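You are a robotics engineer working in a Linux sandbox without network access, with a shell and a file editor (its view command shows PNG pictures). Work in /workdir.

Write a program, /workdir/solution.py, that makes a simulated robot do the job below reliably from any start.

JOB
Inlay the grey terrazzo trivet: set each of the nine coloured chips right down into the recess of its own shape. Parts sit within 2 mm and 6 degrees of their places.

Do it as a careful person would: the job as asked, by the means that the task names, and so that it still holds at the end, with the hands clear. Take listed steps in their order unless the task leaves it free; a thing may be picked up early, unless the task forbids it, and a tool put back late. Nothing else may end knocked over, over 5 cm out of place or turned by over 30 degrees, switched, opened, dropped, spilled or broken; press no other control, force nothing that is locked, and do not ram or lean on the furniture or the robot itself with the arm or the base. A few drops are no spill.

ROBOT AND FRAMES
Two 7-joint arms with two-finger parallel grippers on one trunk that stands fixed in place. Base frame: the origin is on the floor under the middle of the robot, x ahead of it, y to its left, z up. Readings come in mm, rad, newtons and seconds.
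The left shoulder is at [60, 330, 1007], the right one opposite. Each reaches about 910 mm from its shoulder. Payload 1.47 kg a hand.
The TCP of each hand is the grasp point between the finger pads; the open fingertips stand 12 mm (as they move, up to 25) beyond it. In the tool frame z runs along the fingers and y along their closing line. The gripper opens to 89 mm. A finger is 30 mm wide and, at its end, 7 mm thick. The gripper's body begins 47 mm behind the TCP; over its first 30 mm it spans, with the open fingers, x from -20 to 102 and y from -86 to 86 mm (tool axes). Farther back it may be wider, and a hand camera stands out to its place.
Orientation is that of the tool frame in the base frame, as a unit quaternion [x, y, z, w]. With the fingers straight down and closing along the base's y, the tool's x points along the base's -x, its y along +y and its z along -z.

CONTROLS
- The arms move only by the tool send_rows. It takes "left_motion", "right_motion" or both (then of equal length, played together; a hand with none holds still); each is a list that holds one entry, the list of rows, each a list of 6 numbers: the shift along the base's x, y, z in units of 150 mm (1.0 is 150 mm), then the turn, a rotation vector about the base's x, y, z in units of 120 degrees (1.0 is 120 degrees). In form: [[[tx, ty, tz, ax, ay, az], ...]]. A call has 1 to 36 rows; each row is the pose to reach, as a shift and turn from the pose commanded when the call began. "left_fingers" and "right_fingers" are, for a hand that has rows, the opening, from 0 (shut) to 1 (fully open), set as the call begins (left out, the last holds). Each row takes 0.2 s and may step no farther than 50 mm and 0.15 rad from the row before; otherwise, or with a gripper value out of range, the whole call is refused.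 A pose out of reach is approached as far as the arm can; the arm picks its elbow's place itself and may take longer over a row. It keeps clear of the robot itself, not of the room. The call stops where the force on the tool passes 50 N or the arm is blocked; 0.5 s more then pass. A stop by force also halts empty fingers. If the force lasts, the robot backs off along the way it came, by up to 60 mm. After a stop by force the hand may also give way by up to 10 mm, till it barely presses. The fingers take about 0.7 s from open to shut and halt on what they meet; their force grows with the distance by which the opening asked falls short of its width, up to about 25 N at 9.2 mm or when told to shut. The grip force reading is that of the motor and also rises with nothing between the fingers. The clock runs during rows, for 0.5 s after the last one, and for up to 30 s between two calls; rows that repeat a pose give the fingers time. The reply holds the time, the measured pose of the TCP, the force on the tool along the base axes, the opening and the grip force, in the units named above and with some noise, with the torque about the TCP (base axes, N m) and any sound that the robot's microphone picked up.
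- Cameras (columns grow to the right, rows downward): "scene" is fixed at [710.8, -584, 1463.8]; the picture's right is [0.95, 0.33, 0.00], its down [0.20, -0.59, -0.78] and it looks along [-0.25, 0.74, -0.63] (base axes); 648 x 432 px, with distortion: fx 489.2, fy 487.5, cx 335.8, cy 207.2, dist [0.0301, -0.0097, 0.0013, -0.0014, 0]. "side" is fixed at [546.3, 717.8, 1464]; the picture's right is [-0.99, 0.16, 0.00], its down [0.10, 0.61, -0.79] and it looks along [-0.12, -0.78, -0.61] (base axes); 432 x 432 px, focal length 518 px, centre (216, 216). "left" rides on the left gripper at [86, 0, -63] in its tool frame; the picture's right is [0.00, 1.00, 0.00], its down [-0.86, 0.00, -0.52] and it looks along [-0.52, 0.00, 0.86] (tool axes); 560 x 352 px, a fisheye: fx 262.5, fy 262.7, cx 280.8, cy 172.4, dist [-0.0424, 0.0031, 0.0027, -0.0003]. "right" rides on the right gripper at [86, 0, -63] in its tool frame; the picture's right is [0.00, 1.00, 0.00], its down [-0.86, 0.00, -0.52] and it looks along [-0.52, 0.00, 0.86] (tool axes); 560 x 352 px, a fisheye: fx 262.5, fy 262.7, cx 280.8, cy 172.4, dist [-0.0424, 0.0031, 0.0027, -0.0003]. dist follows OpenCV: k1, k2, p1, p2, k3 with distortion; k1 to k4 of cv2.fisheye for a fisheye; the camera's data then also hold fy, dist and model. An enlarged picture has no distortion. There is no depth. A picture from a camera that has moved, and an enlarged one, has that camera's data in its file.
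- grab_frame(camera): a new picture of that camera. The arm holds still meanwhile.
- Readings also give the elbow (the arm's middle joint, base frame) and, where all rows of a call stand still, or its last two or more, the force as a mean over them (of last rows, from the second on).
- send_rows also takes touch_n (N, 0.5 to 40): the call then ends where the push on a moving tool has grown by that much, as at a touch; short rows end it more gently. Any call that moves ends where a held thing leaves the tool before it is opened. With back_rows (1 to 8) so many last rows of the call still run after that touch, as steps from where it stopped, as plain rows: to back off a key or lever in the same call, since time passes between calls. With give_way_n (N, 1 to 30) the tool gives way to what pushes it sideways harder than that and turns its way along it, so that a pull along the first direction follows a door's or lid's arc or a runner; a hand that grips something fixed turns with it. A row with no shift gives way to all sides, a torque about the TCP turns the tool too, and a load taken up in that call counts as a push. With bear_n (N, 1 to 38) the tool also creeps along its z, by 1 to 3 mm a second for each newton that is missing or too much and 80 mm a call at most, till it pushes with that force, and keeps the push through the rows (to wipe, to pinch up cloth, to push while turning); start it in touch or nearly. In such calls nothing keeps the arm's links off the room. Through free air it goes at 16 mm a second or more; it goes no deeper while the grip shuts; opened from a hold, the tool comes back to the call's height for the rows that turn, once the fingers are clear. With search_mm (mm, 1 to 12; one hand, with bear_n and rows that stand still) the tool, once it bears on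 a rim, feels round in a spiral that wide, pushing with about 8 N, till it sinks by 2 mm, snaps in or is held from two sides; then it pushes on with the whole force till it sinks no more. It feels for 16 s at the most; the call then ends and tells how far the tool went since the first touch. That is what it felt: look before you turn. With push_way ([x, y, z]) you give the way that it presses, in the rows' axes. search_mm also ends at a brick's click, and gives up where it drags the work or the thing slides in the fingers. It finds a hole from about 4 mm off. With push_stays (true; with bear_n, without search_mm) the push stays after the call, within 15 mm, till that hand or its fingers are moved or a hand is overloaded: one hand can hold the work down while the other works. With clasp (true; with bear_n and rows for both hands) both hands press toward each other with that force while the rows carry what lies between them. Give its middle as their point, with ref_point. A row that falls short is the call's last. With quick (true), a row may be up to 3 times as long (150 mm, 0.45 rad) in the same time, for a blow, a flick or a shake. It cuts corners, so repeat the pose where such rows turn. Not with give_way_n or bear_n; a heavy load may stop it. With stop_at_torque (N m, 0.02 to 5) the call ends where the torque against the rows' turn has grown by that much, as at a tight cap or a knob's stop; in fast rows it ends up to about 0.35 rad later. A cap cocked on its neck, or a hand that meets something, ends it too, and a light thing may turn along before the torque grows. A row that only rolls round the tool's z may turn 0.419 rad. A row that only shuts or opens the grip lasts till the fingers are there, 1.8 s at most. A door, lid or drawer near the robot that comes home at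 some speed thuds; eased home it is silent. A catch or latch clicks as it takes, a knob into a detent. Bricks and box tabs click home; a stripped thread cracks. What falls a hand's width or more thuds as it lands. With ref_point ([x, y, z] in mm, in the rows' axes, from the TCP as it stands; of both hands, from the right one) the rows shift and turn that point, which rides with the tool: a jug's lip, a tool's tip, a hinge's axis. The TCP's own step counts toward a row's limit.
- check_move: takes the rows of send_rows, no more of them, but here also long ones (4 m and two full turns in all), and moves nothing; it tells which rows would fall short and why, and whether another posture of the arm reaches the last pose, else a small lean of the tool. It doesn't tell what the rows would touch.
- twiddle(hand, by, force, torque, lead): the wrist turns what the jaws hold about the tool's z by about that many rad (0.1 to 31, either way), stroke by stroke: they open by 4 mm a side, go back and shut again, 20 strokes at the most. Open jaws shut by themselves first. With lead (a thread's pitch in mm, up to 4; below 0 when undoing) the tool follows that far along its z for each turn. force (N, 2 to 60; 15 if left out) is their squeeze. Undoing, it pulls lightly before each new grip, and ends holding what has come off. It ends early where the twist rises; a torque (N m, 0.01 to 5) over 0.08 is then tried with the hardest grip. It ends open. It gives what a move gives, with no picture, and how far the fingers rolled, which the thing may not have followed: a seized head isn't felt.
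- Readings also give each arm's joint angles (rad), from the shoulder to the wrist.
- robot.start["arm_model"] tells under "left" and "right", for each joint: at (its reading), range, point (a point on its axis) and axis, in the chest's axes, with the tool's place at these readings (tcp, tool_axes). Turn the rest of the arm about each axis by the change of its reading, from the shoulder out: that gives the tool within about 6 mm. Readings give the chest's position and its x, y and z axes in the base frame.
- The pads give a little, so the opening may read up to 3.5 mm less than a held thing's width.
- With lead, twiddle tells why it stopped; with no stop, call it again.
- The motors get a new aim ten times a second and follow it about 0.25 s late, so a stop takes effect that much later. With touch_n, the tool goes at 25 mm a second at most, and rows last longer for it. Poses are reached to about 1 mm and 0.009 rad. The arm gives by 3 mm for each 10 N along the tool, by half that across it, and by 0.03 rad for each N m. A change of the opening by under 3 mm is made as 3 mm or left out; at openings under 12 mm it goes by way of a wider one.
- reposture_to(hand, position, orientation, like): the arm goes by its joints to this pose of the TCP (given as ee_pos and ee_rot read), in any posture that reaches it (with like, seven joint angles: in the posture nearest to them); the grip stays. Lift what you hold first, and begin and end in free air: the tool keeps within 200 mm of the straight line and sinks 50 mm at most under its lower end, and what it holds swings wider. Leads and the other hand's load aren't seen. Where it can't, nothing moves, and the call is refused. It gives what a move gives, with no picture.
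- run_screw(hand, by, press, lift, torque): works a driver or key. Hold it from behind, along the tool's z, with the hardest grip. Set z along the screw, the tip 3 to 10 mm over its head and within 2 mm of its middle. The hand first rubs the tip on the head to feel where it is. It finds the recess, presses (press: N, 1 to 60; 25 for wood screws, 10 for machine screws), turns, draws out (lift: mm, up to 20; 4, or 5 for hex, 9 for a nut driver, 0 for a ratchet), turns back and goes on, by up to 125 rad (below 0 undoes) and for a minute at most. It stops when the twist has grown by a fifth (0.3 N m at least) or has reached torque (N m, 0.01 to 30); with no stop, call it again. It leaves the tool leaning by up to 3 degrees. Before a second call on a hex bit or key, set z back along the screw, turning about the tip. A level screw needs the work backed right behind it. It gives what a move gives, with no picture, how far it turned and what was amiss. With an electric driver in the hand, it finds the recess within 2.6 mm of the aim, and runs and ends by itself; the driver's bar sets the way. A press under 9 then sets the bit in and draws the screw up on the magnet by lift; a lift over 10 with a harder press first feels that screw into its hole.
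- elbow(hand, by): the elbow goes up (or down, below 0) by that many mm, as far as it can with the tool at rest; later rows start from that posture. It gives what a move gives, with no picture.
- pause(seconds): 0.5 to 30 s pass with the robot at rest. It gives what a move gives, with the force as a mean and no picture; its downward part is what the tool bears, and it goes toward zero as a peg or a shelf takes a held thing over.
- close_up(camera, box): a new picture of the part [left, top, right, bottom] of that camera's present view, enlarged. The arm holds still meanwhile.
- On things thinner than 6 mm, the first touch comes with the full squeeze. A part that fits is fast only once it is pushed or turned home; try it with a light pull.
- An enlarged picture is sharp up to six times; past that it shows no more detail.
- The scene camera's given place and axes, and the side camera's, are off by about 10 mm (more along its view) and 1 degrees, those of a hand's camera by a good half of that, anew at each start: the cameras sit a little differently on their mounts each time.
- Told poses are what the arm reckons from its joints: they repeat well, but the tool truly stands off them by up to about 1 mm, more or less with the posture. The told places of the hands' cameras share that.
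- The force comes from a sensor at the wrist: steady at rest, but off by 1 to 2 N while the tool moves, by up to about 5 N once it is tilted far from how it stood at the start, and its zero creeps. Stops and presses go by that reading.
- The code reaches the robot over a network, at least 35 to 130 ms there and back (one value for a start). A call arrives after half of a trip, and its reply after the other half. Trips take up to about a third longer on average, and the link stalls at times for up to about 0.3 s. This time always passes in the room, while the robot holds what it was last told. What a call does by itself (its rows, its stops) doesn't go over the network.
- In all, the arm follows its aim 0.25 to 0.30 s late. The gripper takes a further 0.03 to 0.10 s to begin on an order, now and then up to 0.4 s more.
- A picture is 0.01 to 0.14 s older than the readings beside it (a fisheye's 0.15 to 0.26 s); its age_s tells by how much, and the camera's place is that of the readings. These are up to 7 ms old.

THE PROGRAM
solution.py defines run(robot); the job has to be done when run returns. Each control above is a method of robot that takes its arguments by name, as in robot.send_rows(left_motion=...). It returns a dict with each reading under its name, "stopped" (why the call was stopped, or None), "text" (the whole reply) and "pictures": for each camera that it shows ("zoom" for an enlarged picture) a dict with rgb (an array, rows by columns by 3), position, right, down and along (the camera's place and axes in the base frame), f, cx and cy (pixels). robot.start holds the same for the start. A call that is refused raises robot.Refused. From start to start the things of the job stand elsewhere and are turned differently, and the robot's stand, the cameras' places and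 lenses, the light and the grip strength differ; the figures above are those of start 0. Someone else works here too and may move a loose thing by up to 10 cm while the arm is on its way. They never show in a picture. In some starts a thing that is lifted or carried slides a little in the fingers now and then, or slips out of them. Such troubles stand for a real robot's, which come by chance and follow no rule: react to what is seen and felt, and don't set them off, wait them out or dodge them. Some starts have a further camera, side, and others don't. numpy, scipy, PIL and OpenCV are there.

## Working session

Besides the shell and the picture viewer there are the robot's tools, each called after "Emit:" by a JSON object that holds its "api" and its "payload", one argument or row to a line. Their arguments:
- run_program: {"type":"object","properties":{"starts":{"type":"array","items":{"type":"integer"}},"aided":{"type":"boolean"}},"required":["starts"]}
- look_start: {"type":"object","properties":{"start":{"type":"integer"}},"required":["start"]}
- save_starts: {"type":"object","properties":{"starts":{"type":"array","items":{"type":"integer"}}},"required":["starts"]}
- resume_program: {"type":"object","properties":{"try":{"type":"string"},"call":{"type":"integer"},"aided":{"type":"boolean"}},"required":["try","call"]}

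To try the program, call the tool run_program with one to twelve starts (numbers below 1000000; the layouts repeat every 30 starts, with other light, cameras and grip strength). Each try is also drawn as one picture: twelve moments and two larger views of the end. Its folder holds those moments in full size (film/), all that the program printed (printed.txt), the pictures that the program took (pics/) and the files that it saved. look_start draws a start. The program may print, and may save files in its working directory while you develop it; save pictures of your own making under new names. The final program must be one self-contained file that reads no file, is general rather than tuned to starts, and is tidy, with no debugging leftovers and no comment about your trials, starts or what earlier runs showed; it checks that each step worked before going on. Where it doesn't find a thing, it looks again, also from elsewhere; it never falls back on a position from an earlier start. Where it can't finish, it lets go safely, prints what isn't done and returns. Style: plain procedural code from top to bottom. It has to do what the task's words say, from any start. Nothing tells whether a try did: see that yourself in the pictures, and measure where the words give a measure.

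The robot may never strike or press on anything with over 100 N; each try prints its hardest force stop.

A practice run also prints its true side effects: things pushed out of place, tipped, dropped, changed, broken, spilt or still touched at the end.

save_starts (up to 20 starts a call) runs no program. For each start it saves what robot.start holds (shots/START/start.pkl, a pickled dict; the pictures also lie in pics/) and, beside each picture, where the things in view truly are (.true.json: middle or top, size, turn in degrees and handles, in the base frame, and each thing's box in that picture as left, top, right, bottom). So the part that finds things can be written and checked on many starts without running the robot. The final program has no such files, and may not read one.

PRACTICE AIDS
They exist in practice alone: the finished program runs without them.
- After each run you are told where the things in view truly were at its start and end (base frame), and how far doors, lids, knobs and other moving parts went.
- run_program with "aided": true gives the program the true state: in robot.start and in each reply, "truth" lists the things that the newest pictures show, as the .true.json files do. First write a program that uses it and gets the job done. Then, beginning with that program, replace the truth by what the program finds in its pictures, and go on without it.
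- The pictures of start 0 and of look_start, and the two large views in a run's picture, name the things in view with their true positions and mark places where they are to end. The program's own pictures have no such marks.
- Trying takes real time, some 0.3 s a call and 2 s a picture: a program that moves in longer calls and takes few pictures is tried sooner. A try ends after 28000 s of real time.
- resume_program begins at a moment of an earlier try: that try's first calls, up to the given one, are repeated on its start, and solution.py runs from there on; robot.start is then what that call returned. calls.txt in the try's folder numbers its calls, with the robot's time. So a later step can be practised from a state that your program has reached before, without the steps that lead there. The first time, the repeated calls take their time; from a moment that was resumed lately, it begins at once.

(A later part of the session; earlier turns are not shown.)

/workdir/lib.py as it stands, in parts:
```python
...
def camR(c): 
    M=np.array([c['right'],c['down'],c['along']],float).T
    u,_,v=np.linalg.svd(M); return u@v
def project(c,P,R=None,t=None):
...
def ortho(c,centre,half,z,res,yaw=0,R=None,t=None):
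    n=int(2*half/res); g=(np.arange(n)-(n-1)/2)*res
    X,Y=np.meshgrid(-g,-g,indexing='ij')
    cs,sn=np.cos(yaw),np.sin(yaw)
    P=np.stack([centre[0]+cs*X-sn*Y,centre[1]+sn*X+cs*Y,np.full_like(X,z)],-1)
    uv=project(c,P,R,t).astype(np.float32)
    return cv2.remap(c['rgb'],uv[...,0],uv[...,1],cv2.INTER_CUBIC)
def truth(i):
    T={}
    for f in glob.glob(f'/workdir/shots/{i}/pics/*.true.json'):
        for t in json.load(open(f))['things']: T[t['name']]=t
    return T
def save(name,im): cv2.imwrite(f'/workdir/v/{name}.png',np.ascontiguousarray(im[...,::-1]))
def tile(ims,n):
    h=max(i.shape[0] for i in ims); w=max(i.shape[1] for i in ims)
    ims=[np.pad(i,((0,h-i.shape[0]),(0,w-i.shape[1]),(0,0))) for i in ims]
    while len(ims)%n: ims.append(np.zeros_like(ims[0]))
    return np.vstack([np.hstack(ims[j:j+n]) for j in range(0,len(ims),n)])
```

View /workdir/v/rec.png

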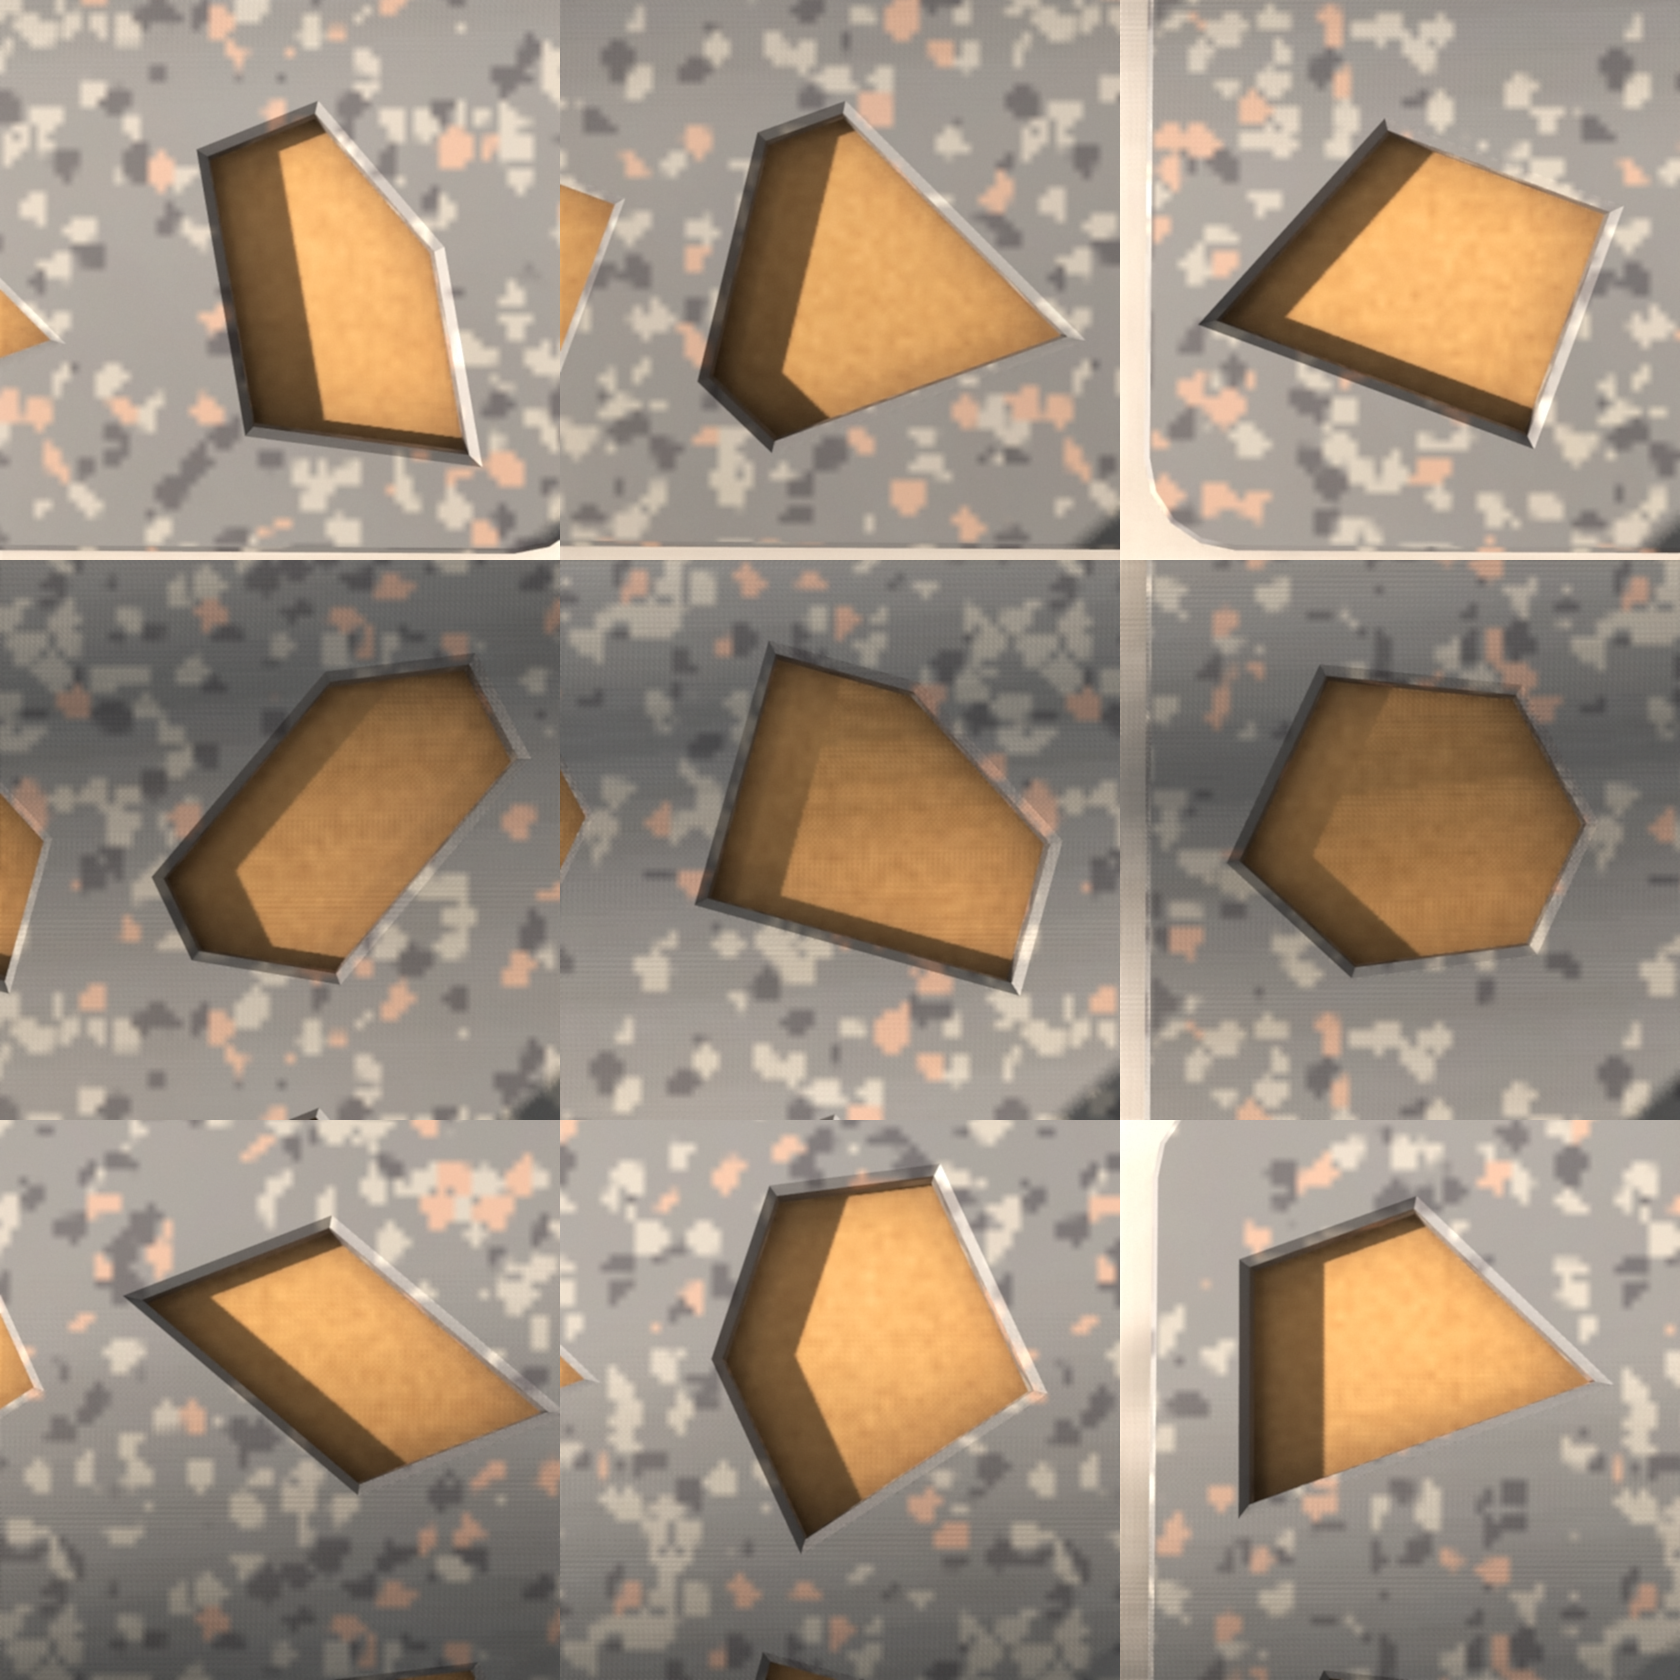

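View /workdir/v/chips.png

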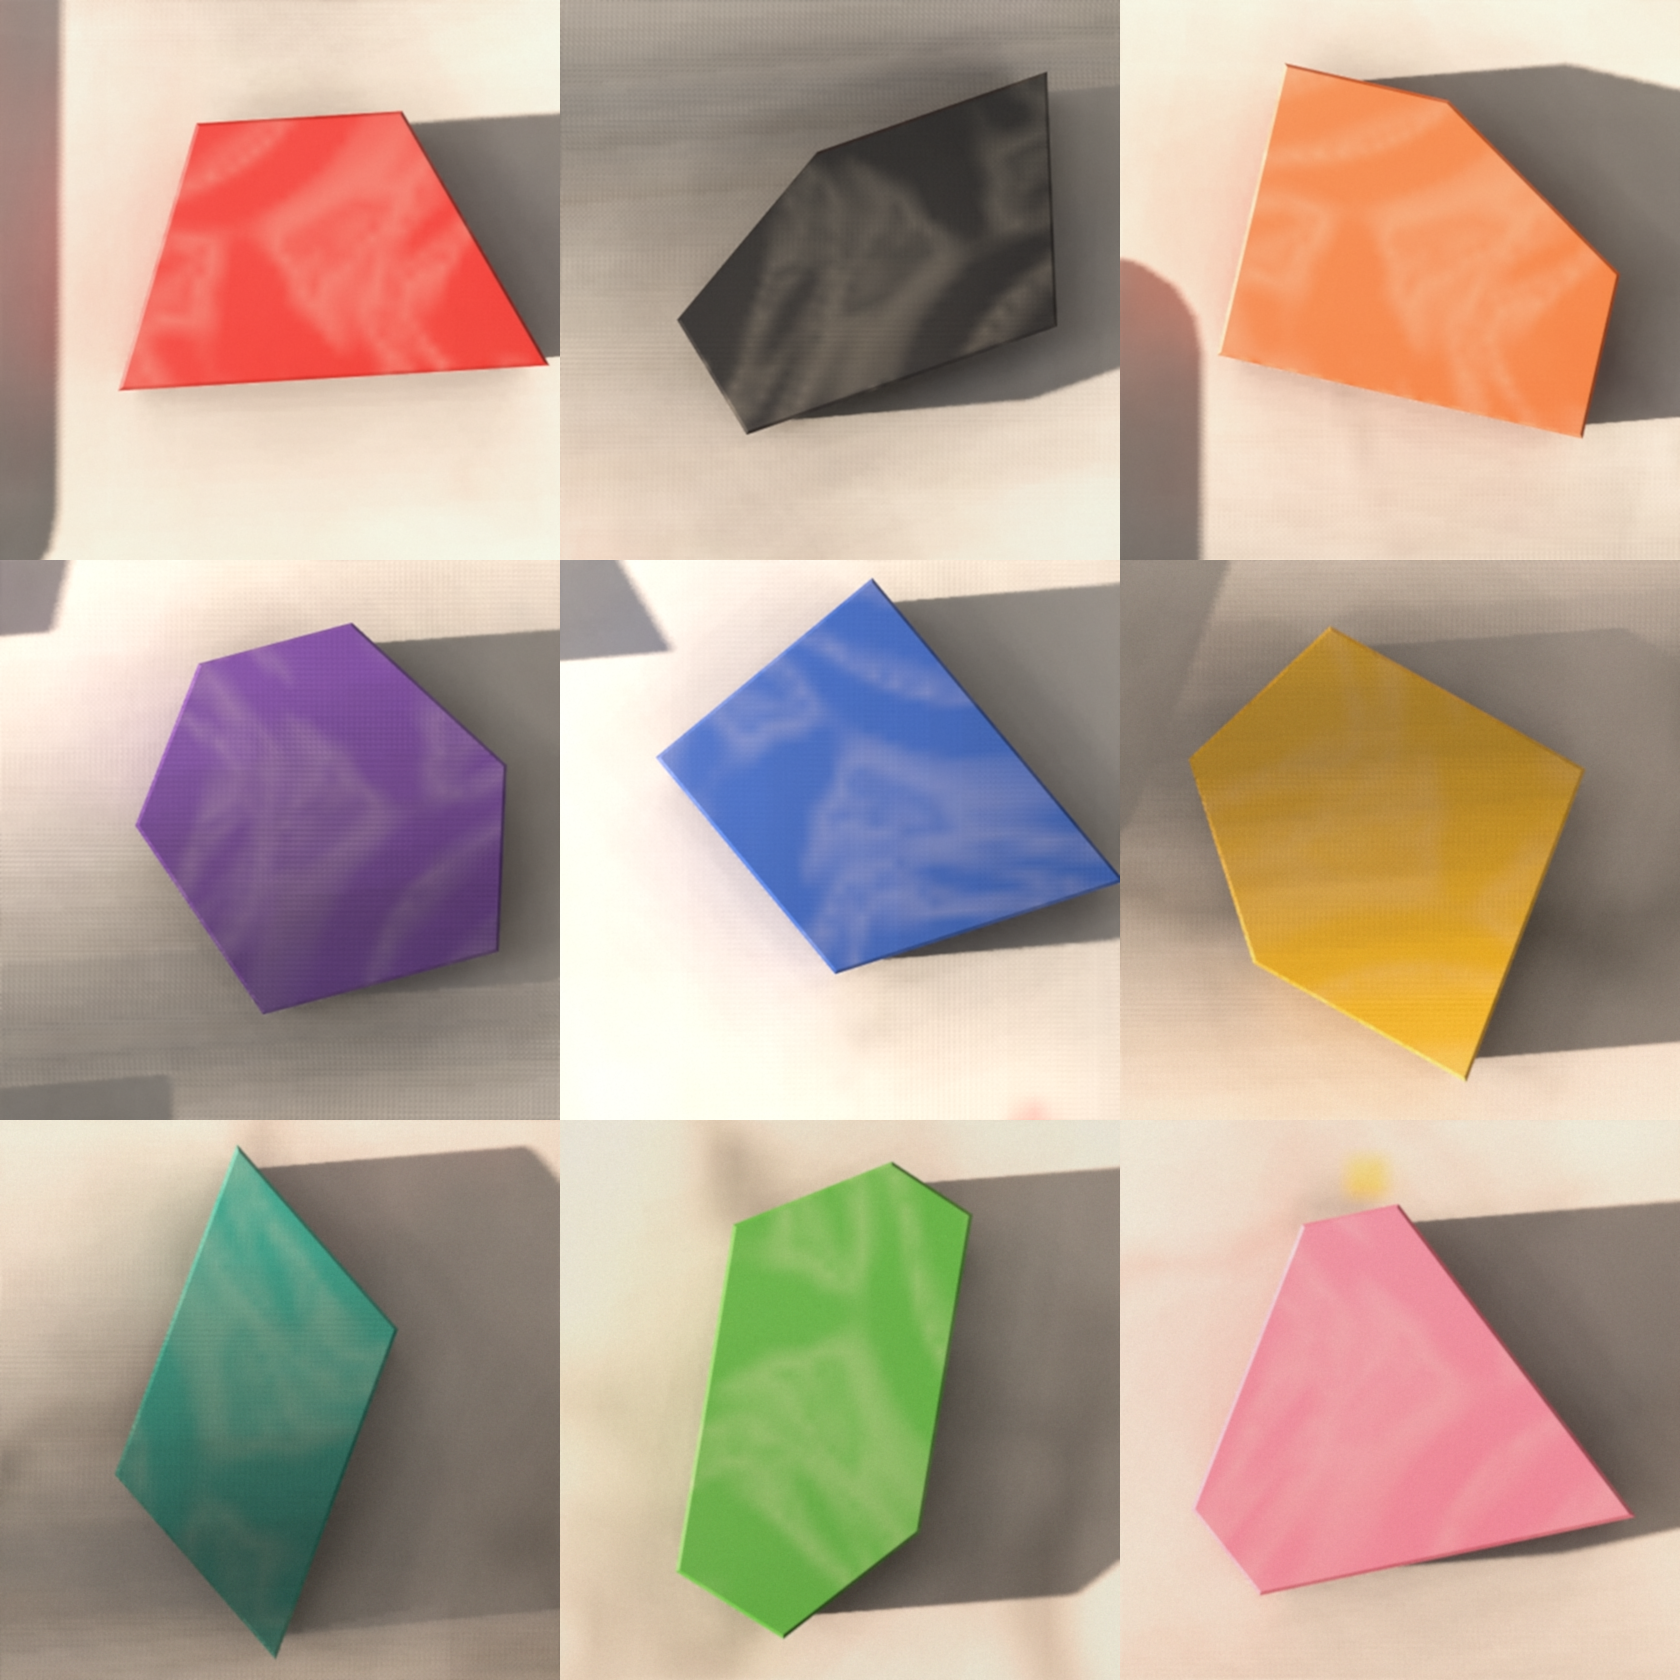

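View /workdir/v/chipso.png

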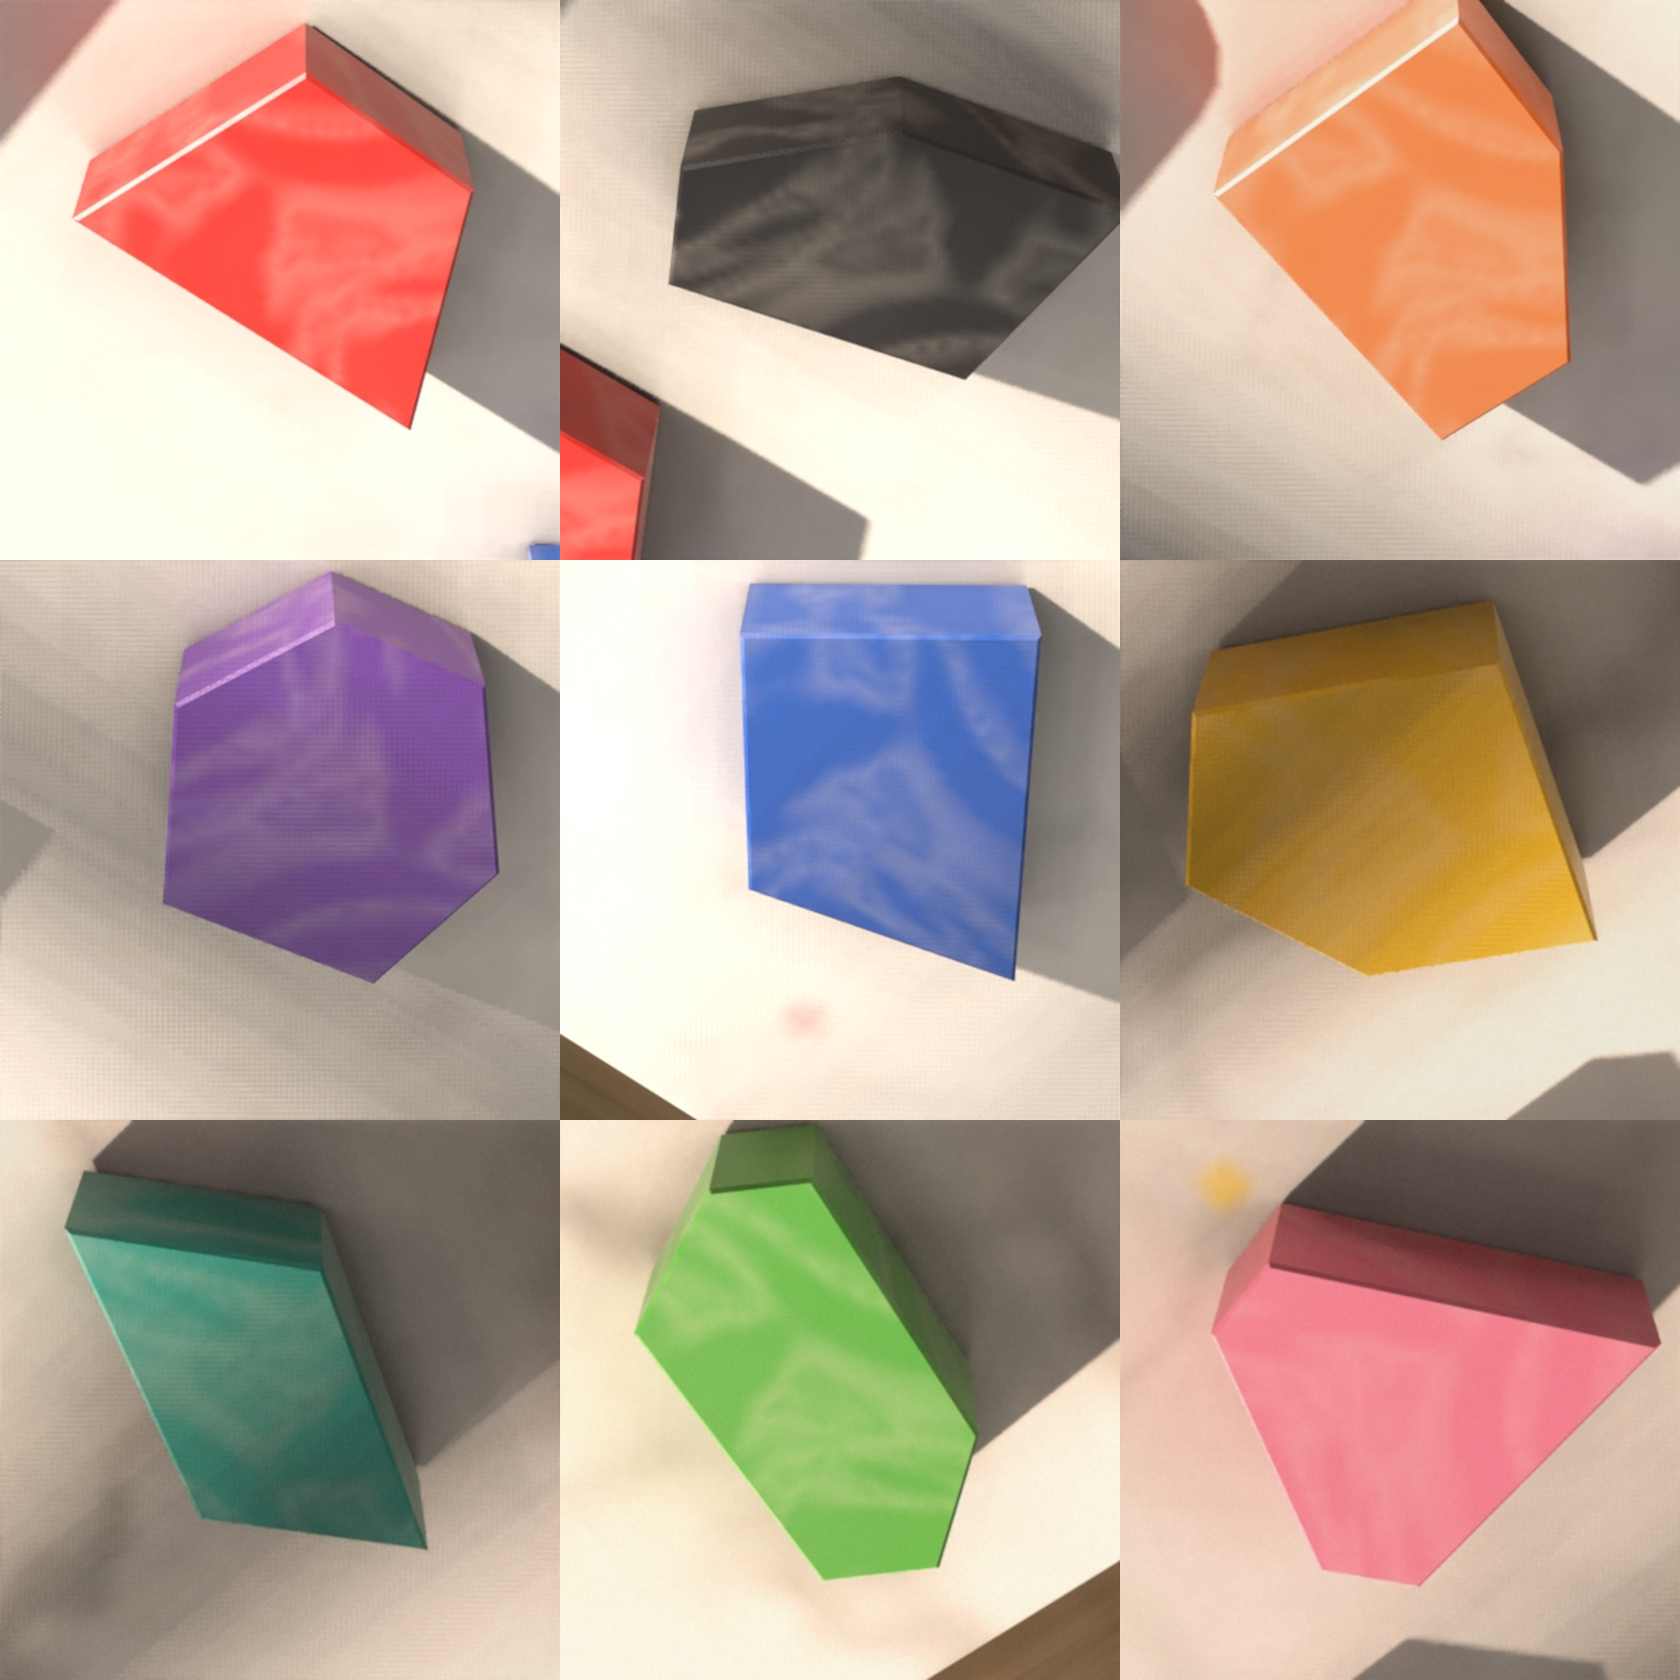

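View /workdir/v/fing.png

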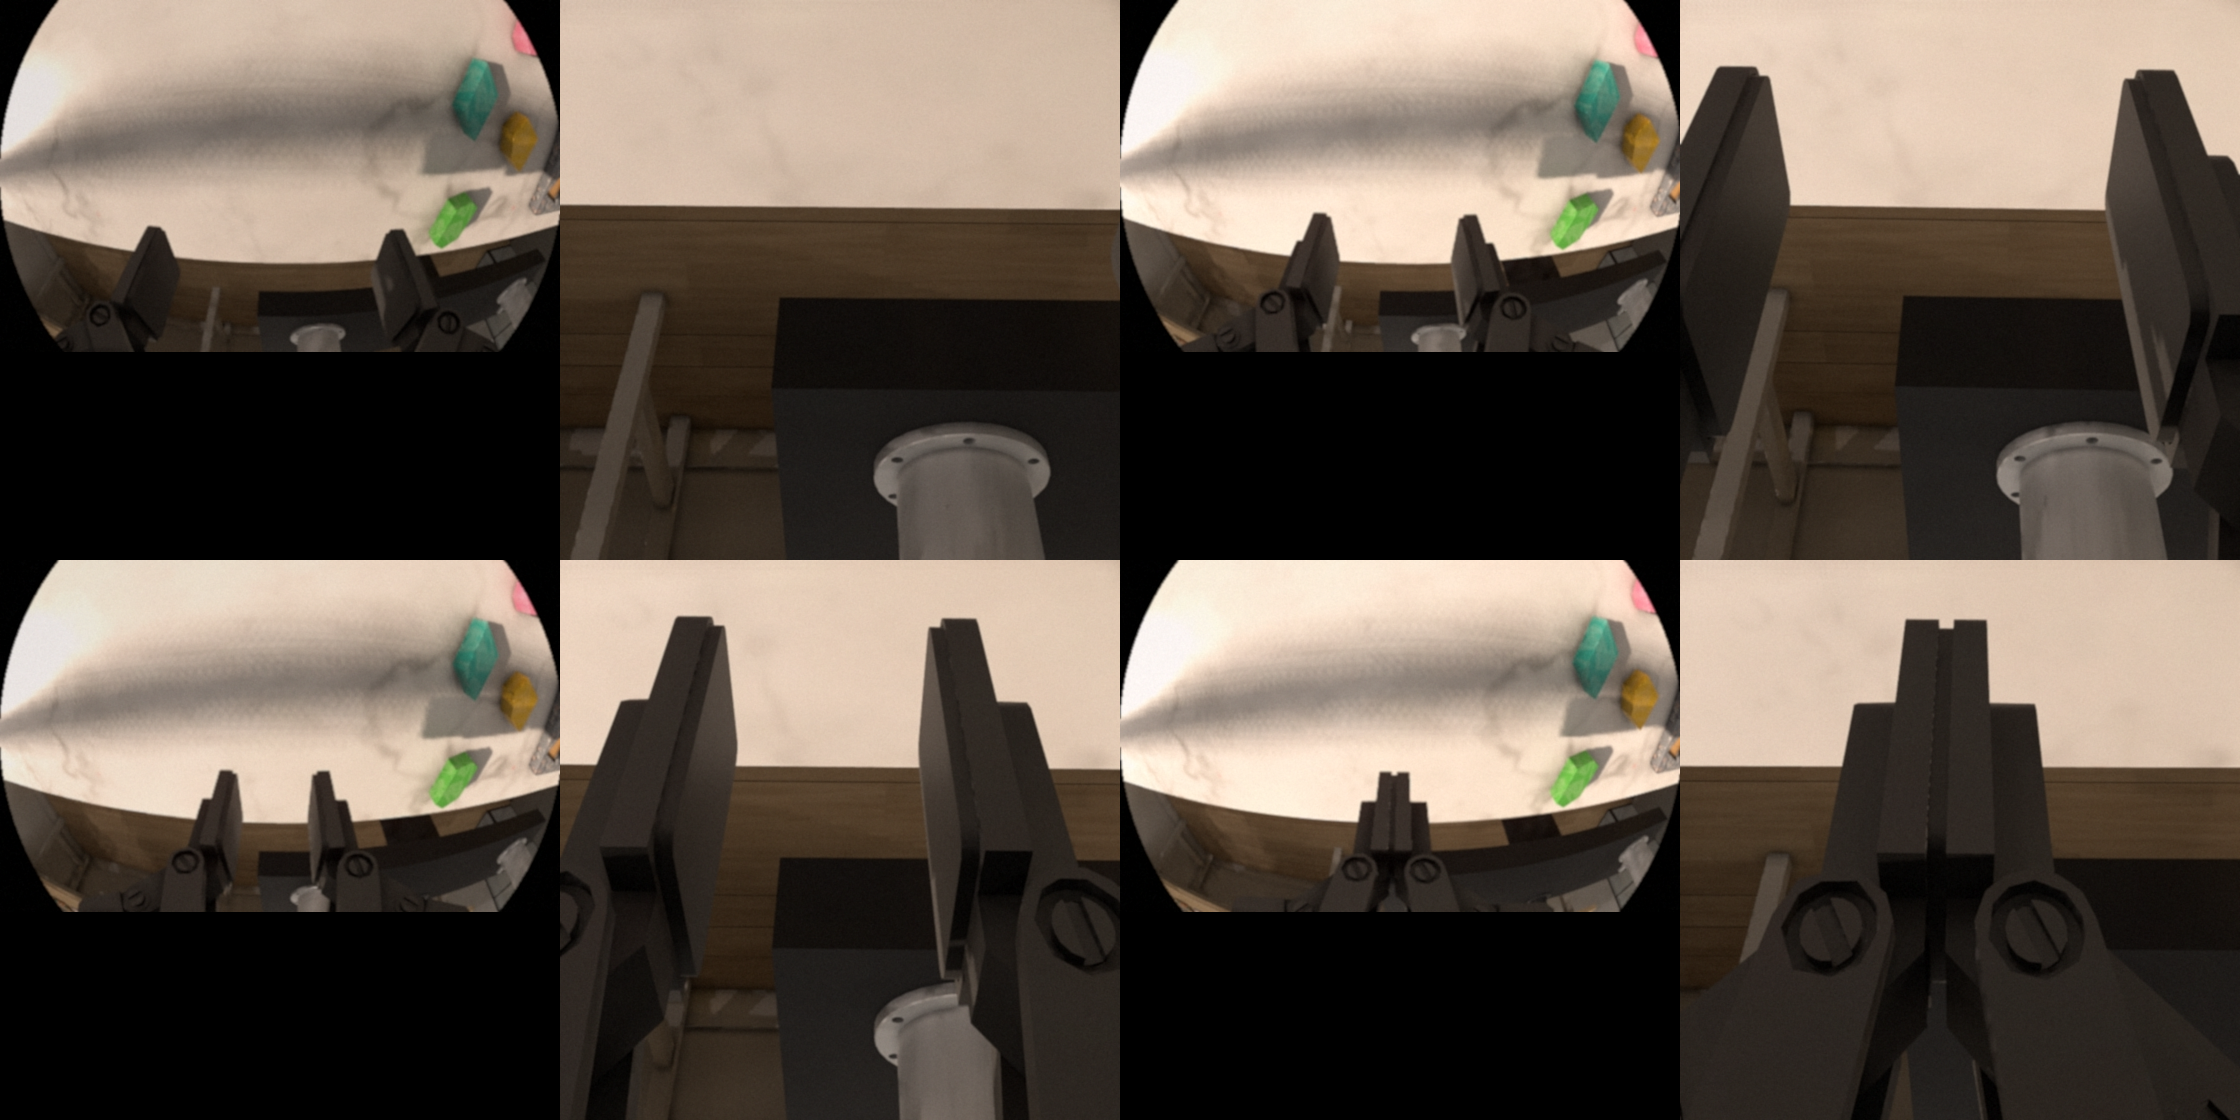

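```bash
cd /workdir; cat > ba.py <<'EOF'
from lib import *
from scipy.optimize import least_squares
import sys
L=pickle.load(open('runs/004_start0/log.pkl','rb'))
V=[e for e in L if e['tag']=='cal' or e['tag'].startswith('rec')]
C=(610,50); res=0.3; half=110
sift=cv2.SIFT_create(3000,contrastThreshold=0.02)
F=[]
n=int(2*half/res)
for e in V:
    im=ortho(e['pic'],C,half,864,res); g=cv2.cvtColor(im,cv2.COLOR_RGB2GRAY)
    m=((g>0)&(im[...,0].astype(int)-im[...,2]<0.35*im[...,0])).astype(np.uint8); m=cv2.erode(m,np.ones((13,13)))
    k,d=sift.detectAndCompute(g,m)
    p=np.array([q.pt for q in k]); P=np.c_[C[0]-(p[:,1]-(n-1)/2)*res,C[1]-(p[:,0]-(n-1)/2)*res,np.full(len(p),864)]
    F.append((P,project(e['pic'],P),d))
M=[]
for i in range(len(V)):
    for j in range(i):
        mm=cv2.BFMatcher().knnMatch(F[i][2],F[j][2],k=2)
        a=np.array([(m.queryIdx,m.trainIdx) for m,b in mm if m.distance<0.7*b.distance and np.linalg.norm(F[i][0][m.queryIdx]-F[j][0][m.trainIdx])<25])
        if len(a)<12: continue
        H,inl=cv2.findHomography(F[i][0][a[:,0],:2],F[j][0][a[:,1],:2],cv2.RANSAC,0.25)
        a=a[inl.ravel()>0]
        if len(a)<12: continue
        a=a[np.random.permutation(len(a))[:60]]
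        M.append((i,j,F[i][1][a[:,0]],F[j][1][a[:,1]]))
print(len(M),sum(len(m[2]) for m in M))
def back(c,uv,R,t,z):
    d=np.c_[(uv[:,0]-c['cx'])/c['f'],(uv[:,1]-c['cy'])/c['f'],np.ones(len(uv))]@R.T
    return t+d*((z-t[2])/d[:,2])[:,None]
Rc=np.array([[0,1,0],[-0.8558,0,-0.5173],[-0.5173,0,0.8558]]).T
for mode in ('cam','tcp'):
  def told(e):
    R=camR(e['pic']); h=e['cam']
    if mode=='cam': return R,np.array(e['pic']['position'])
    return R,np.array(e['r'][h+'_ee_pos'])+R@Rc.T@np.array([86,0,-63])
  def poses(x,free):
    out=[]
    for k,e in enumerate(V):
        R,t=told(e); o=x[:6] if e['cam']=='right' else x[6:12]
        t=t+R@Rc.T@o[:3]; R=R@Rot.from_rotvec(o[3:]/100).as_matrix()
        if free:
            o=x[13+6*k:19+6*k]; t=t+o[:3]; R=Rot.from_rotvec(o[3:]/100).as_matrix()@R
        out.append((R,t))
    return out
  def f(x,free):
    ps=poses(x,free)
    r=[(back(V[i]['pic'],a,*ps[i],864+x[12])-back(V[j]['pic'],b,*ps[j],864+x[12]))[:,:2].ravel()/0.1 for i,j,a,b in M]
    if free: r.append(x[13:]/np.tile([0.5]*3+[0.2]*3,len(V)))
    r.append(x[12:13]*100)
    return np.concatenate(r)
  s=least_squares(f,np.zeros(13),args=(False,)); print(mode,s.x.round(2),np.std(s.fun)*0.1)
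  s=least_squares(f,np.r_[s.x,np.zeros(6*len(V))],args=(True,)); print(s.x[:13].round(2),np.std(s.fun)*0.1)
  print(s.x[13:].reshape(-1,6).std(0))
  if mode=='cam':
    print(s.x[13:].reshape(-1,6).round(2))
    pickle.dump((s.x,poses(s.x,True)),open('ba.pkl','wb'))
EOF
time python3 ba.py
```

```text
323 18420
cam [-4.53 -4.01 -5.05  2.07 -0.47 -0.51 -2.44  2.24  2.22  0.23 -0.21 -0.62
  1.13] 0.5172125492714895
[-11.6   -3.54   8.85   1.98  -0.44  -0.46 -11.69   2.83  17.45   0.48
  -0.52  -0.69   0.  ] 0.07469371003345275
[2.10331965 1.90189812 2.42394497 0.16158009 0.12905398 0.06171812]
[[ 1.24 -1.08 -3.33 -0.21 -0.15  0.05]
 [ 1.53 -0.27 -2.79 -0.18 -0.14 -0.03]
 [-0.17 -1.18 -2.63 -0.1  -0.09 -0.08]
 [-0.12 -0.5  -2.99 -0.02 -0.02 -0.06]
 [-0.02 -0.15 -5.45 -0.   -0.04 -0.03]
 [ 0.27 -0.11 -0.88 -0.02 -0.09 -0.03]
 [-0.04  0.4  -2.74  0.01 -0.11 -0.04]
 [ 1.02  0.03 -0.89  0.07 -0.14 -0.01]
 [ 1.66 -0.   -2.32 -0.02 -0.28 -0.1 ]
 [ 4.21  3.98  2.64  0.06 -0.04  0.01]
 [ 3.96 -0.1   2.72  0.04 -0.2  -0.04]
 [ 3.66 -3.6   2.7  -0.4  -0.44 -0.04]
 [-0.06  3.2   2.71  0.44 -0.08  0.  ]
 [-0.42  0.1   2.59  0.07 -0.24  0.01]
 [-0.08 -4.14  2.82 -0.18  0.01  0.  ]
 [-4.56  4.55  2.49  0.27  0.14  0.19]
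 [-5.09 -0.15  2.72 -0.31  0.21  0.02]
 [-4.03 -3.91  2.98 -0.26  0.12  0.01]
 [-0.26  0.23  0.01 -0.03 -0.2  -0.16]
 [-0.52 -0.02 -0.39 -0.   -0.16  0.06]
 [-0.29  0.39 -0.22 -0.05 -0.18  0.08]
 [-0.56 -0.11 -0.39 -0.06 -0.09  0.01]
 [-0.64  0.03 -2.68 -0.06 -0.15 -0.04]
 [ 0.36  0.3   1.81 -0.03 -0.07 -0.02]
 [-0.17  0.41 -0.46 -0.07 -0.09 -0.01]
 [-0.39  1.35  1.58 -0.1  -0.12  0.  ]
 [-0.5   0.34 -0.18 -0.11 -0.22  0.04]]
tcp [-4.19 -4.21 -4.83  1.86 -0.4  -0.48 -2.9   2.62  3.65  0.35 -0.35 -0.7
 -0.22] 0.30065208965985873
[-11.1   -3.65   7.16   1.99  -0.43  -0.49 -11.56   2.86  17.39   0.48
  -0.51  -0.72  -0.  ] 0.07453482167030018
[2.02116617 1.86570686 2.4739026  0.15991601 0.12637457 0.06143413]
real	0m33.760s
user	0m41.949s
sys	0m1.164s
```

```bash
cd /workdir; python3 - <<'EOF'
s=open('ba.py').read()
s=s.replace("r=[(back(V[i]['pic'],a,*ps[i],864+x[12])-back(V[j]['pic'],b,*ps[j],864+x[12]))[:,:2].ravel()/0.1 for i,j,a,b in M]",
"r=[(project(V[j]['pic'],back(V[i]['pic'],a,*ps[i],864+x[12]),*ps[j])-b).ravel()/(V[j]['pic']['f']/1500) for i,j,a,b in M]")
s=s.replace("r.append(x[12:13]*100)","r.append(x[12:13]*0.01)").replace("if mode=='cam':\n    print","if 1:\n    print").replace("open('ba.pkl'","open(f'ba{mode}.pkl'")
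open('ba.py','w').write(s)
EOF
time python3 ba.py
```

```text
323 18420
cam [-4.38 -3.76 -4.97  2.01 -0.57 -0.54 -2.51  2.26  2.04  0.29 -0.21 -0.61
  1.16] 0.3801986458113338
[-4.15 -3.96 -5.02  1.98 -0.44 -0.46 -2.87  3.01  1.68  0.48 -0.52 -0.7
  1.53] 0.05757883153175689
[0.33566658 0.34089303 0.20345766 0.09442047 0.09081833 0.05984683]
[[ 0.29 -0.26 -0.59 -0.22 -0.14  0.05]
 [ 0.22 -0.1   0.02 -0.18 -0.12 -0.03]
 [ 0.27 -0.58  0.45 -0.11 -0.1  -0.09]
 [ 0.17 -0.29  0.15 -0.02 -0.03 -0.06]
 [ 0.28 -0.13  0.04 -0.01 -0.03 -0.02]
 [ 0.31 -0.1   0.04 -0.02 -0.1  -0.03]
 [ 0.18 -0.04  0.37  0.02 -0.13 -0.04]
 [ 0.42 -0.16  0.04  0.06 -0.14 -0.01]
 [ 0.59 -0.69  0.21 -0.01 -0.26 -0.09]
 [ 0.44 -0.14 -0.1  -0.13  0.16  0.01]
 [ 0.19 -0.07 -0.11  0.05  0.05 -0.03]
 [-0.15  0.34 -0.05 -0.13 -0.23 -0.04]
 [ 0.27 -0.6  -0.06  0.04 -0.05  0.02]
 [-0.18  0.05 -0.19  0.06 -0.23  0.  ]
 [ 0.07 -0.12  0.07  0.01 -0.08 -0.  ]
 [-0.15  0.51 -0.28  0.07 -0.01  0.17]
 [-0.73 -0.1  -0.08 -0.33  0.02  0.01]
 [ 0.22 -0.06  0.21  0.1  -0.11  0.01]
 [-0.26  0.46  0.27 -0.05 -0.2  -0.16]
 [-0.66  0.26 -0.04 -0.01 -0.16  0.06]
 [-0.35  0.4   0.03 -0.05 -0.17  0.08]
 [-0.17 -0.24 -0.07 -0.06 -0.08  0.01]
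 [-0.16  0.06  0.01 -0.04 -0.14 -0.03]
 [-0.2   0.34 -0.09 -0.03 -0.08 -0.02]
 [-0.02  0.69 -0.15 -0.08 -0.1  -0.01]
 [-0.47  0.43 -0.19 -0.1  -0.13  0.  ]
 [-0.41  0.15  0.06 -0.12 -0.22  0.03]]
tcp [-4.02 -4.18 -4.74  1.77 -0.41 -0.48 -2.93  2.62  3.53  0.37 -0.35 -0.69
 -0.15] 0.2266847419343419
[-4.12 -4.05 -5.    1.98 -0.44 -0.5  -3.04  3.02  3.36  0.48 -0.51 -0.73
 -0.17] 0.05754301800477887
[0.26187203 0.1942587  0.16992793 0.09034283 0.08994533 0.05960976]
[[ 0.36  0.04 -0.53 -0.21 -0.15  0.05]
 [ 0.22 -0.13  0.04 -0.18 -0.13 -0.03]
 [ 0.03 -0.34 -0.03 -0.12 -0.1  -0.09]
 [ 0.14 -0.19  0.1  -0.02 -0.03 -0.06]
 [ 0.08  0.02  0.06 -0.   -0.03 -0.02]
 [-0.03  0.14  0.26 -0.03 -0.1  -0.03]
 [ 0.09 -0.17  0.21  0.01 -0.13 -0.04]
 [ 0.19  0.19  0.12  0.06 -0.13 -0.01]
 [ 0.48 -0.15  0.04  0.01 -0.25 -0.08]
 [ 0.25  0.06  0.12 -0.11  0.17  0.02]
 [ 0.33 -0.17  0.02  0.05  0.05 -0.03]
 [-0.17  0.35 -0.04 -0.13 -0.22 -0.04]
 [ 0.3  -0.51  0.1   0.05 -0.05  0.02]
 [-0.22 -0.06  0.17  0.06 -0.23  0.01]
 [ 0.16 -0.01  0.06  0.02 -0.09  0.  ]
 [ 0.15  0.15 -0.12  0.05 -0.03  0.17]
 [-0.28  0.35 -0.31 -0.3  -0.    0.01]
 [ 0.17 -0.03  0.22  0.11 -0.1   0.01]
 [-0.35 -0.    0.11 -0.04 -0.2  -0.16]
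 [-0.15  0.02 -0.13 -0.02 -0.15  0.06]
 [-0.05  0.2   0.1  -0.05 -0.18  0.08]
 [-0.44  0.12 -0.08 -0.05 -0.09  0.01]
 [-0.25 -0.13  0.02 -0.03 -0.14 -0.03]
 [-0.18 -0.17 -0.11 -0.03 -0.08 -0.02]
 [ 0.09  0.12 -0.02 -0.08 -0.09 -0.01]
 [-0.39  0.07 -0.23 -0.1  -0.14  0.  ]
 [-0.52  0.23 -0.16 -0.11 -0.23  0.04]]
real	0m22.854s
user	0m29.975s
sys	0m0.886s
```

```bash
cd /workdir; cat > shapes.py <<'EOF'
from lib import *
from scipy.ndimage import map_coordinates
L=pickle.load(open('runs/004_start0/log.pkl','rb'))
x,_=pickle.load(open('batcp.pkl','rb'))
Rc=np.array([[0,1,0],[-0.8558,0,-0.5173],[-0.5173,0,0.8558]]).T
def pose(e):
    R=camR(e['pic']); h=e['cam']; o=x[:6] if h=='right' else x[6:12]
    t=np.array(e['r'][h+'_ee_pos'])+R@Rc.T@(np.array([86,0,-63])+o[:3])
    return R@Rot.from_rotvec(o[3:]/100).as_matrix(),t
def back(c,uv,R,t,z):
    d=np.c_[(uv[:,0]-c['cx'])/c['f'],(uv[:,1]-c['cy'])/c['f'],np.ones(len(uv))]@R.T
    return t+d*((z-t[2])/d[:,2])[:,None]
G={'red':[(197,124),(402,111),(548,365),(120,390)],'black':[(258,152),(486,72),(496,326),(188,433),(118,320)],
'orange':[(166,64),(328,101),(498,274),(463,437),(100,355)],'purple':[(200,103),(352,63),(506,206),(498,390),(264,453),(136,265)],
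'blue':[(312,19),(560,319),(276,412),(97,197)],'yellow':[(211,68),(463,210),(347,520),(134,402),(70,198)],
'teal':[(238,26),(397,209),(276,538),(115,355)],'green':[(175,105),(332,42),(411,95),(357,411),(224,517),(118,452)],'pink':[(184,104),(279,85),(513,397),(141,473),(76,388)]}
T=truth(0); out={}
if __name__=='__main__':
  for e in L:
    n=e['tag']
    if n not in G: continue
    im=e['pic']['rgb'].astype(float); v=np.array(G[n],float); lines=[]
    for a,b in zip(v,np.roll(v,-1,0)):
        d=(b-a)/np.linalg.norm(b-a); nn=np.array([d[1],-d[0]]); s=np.arange(-7,7.1,0.25); pts=[]
        for u in np.linspace(.12,.88,12):
            q=a+(b-a)*u+s[:,None,None]*nn+np.arange(-4,5)[None,:,None]*d
            pr=np.stack([map_coordinates(im[...,k],[q[...,1],q[...,0]],order=1,mode='nearest').mean(1) for k in range(3)],1)
            g=np.linalg.norm(pr[4:]-pr[:-4],axis=1); k=g.argmax()
            w=np.clip(g-0.6*g[k],0,None)*(abs(np.arange(len(g))-k)<8); pts.append(a+(b-a)*u+nn*(w@s[2:-2])/w.sum())
        l=cv2.fitLine(np.array(pts,np.float32),cv2.DIST_HUBER,0.3,.01,.01).ravel(); lines.append(np.cross([l[2],l[3],1],[l[2]+l[0],l[3]+l[1],1]))
    vv=np.array([np.cross(lines[i-1],lines[i]) for i in range(len(v))]); vv=vv[:,:2]/vv[:,2:]
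    P=back(e['pic'],vv,*pose(e),865.3)[:,:2]
    t=T[n+' chip']; a=np.radians(t['yaw']); Q=(P-t['centre'][:2])@np.array([[np.cos(a),-np.sin(a)],[np.sin(a),np.cos(a)]])
    Q=Q[::-1]
    ed=np.roll(Q,-1,0)-Q; ang=np.degrees(np.arctan2(ed[:,1],ed[:,0])); ln=np.linalg.norm(ed,axis=1)
    k=[i for i in range(len(Q)) if abs((ang[i]+90)%180-90)<3]; da=np.radians(np.average([(ang[i]+90)%180-90 for i in k],weights=ln[k])) if k else 0
    mid=(Q.max(0)+Q.min(0))/2
    Q=Q@np.array([[np.cos(da),-np.sin(da)],[np.sin(da),np.cos(da)]]); Q-=(Q.max(0)+Q.min(0))/2
    print(n,t['size'],np.ptp(Q,axis=0).round(2),'off',mid.round(2),round(np.degrees(da),2),Q.round(2).tolist(),ang.round(1))
EOF
python3 shapes.py
```

```text
red [46.0, 28.0, 16.0] [45.21 27.98] off [-0.73  0.03] -0.2 [[-22.61, -13.99], [22.61, -13.99], [8.61, 13.99], [-12.69, 13.99]] [  -0.2  116.4  179.8 -109.7]
black [46.0, 26.0, 16.0] [46.06 25.69] off [ 0.7  -0.22] 0.54 [[23.03, -0.85], [20.13, 12.85], [-15.1, 12.82], [-23.03, -12.82], [3.02, -12.85]] [ 102.5 -179.4 -106.6    0.5   31.5]
orange [40.0, 32.0, 16.0] [39.61 32.17] off [-0.66 -0.47] -0.14 [[-19.52, -16.08], [19.8, -15.71], [19.65, 2.1], [-2.14, 15.71], [-19.8, 16.08]] [  0.4  90.4 147.9 178.6 -89.6]
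purple [40.0, 38.0, 16.0] [39.64 38.04] off [ 0.16 -0.09] -0.26 [[19.82, -4.03], [11.87, 19.02], [-13.84, 18.99], [-19.82, 0.05], [-7.83, -18.99], [8.81, -19.02]] [ 108.8  179.8 -107.8  -58.1   -0.4   53.4]
blue [42.0, 30.0, 16.0] [41.59 29.78] off [ 0.02 -0.41] -0.12 [[-20.79, -14.89], [8.99, -14.89], [20.79, 14.89], [-20.78, 14.89]] [-1.000e-01  6.830e+01  1.799e+02 -9.010e+01]
yellow [41.0, 34.0, 16.0] [40.71 33.81] off [0.65 0.18] 0.43 [[20.36, 2.18], [4.7, 16.91], [-20.36, 16.86], [-15.41, -16.86], [14.32, -16.91]] [ 137.2 -179.5  -81.2    0.3   72.9]
teal [48.0, 22.0, 16.0] [47.49 22.35] off [-0.39  0.67] -0.21 [[-11.56, 11.17], [-23.75, -11.17], [12.31, -10.49], [23.75, 10.49]] [-118.8    0.9   61.2  178.7]
green [50.0, 24.0, 16.0] [50.01 23.34] off [-0.1  -0.26] 0.18 [[20.27, -11.67], [25.01, -0.28], [11.96, 11.67], [-20.62, 11.67], [-25.01, 3.1], [-16.16, -11.67]] [  67.6  137.7 -179.8 -116.9  -58.9    0.2]
pink [44.0, 36.0, 16.0] [43.38 36.15] off [-0.05 -0.03] 0.21 [[21.69, 8.07], [16.67, 18.06], [-21.69, 18.08], [-4.57, -18.08], [4.63, -18.06]] [ 116.9 -179.8  -64.5    0.3   57.1]
```

```bash
cd /workdir; python3 -c "
from lib import *
L=pickle.load(open('runs/004_start0/log.pkl','rb'))
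V=[e for e in L if e['tag']=='cal']
ims=[V[i]['pic']['rgb'] for i in (0,4,8)]
def chroma(im):
    f=im.astype(np.float32)+8; c=np.log(f[...,0]/f[...,2]); return np.repeat(np.clip(c*230,0,255).astype(np.uint8)[...,None],3,2)
save('a',tile(ims+[chroma(i) for i in ims],3))
"
```

```text
(no output)
```

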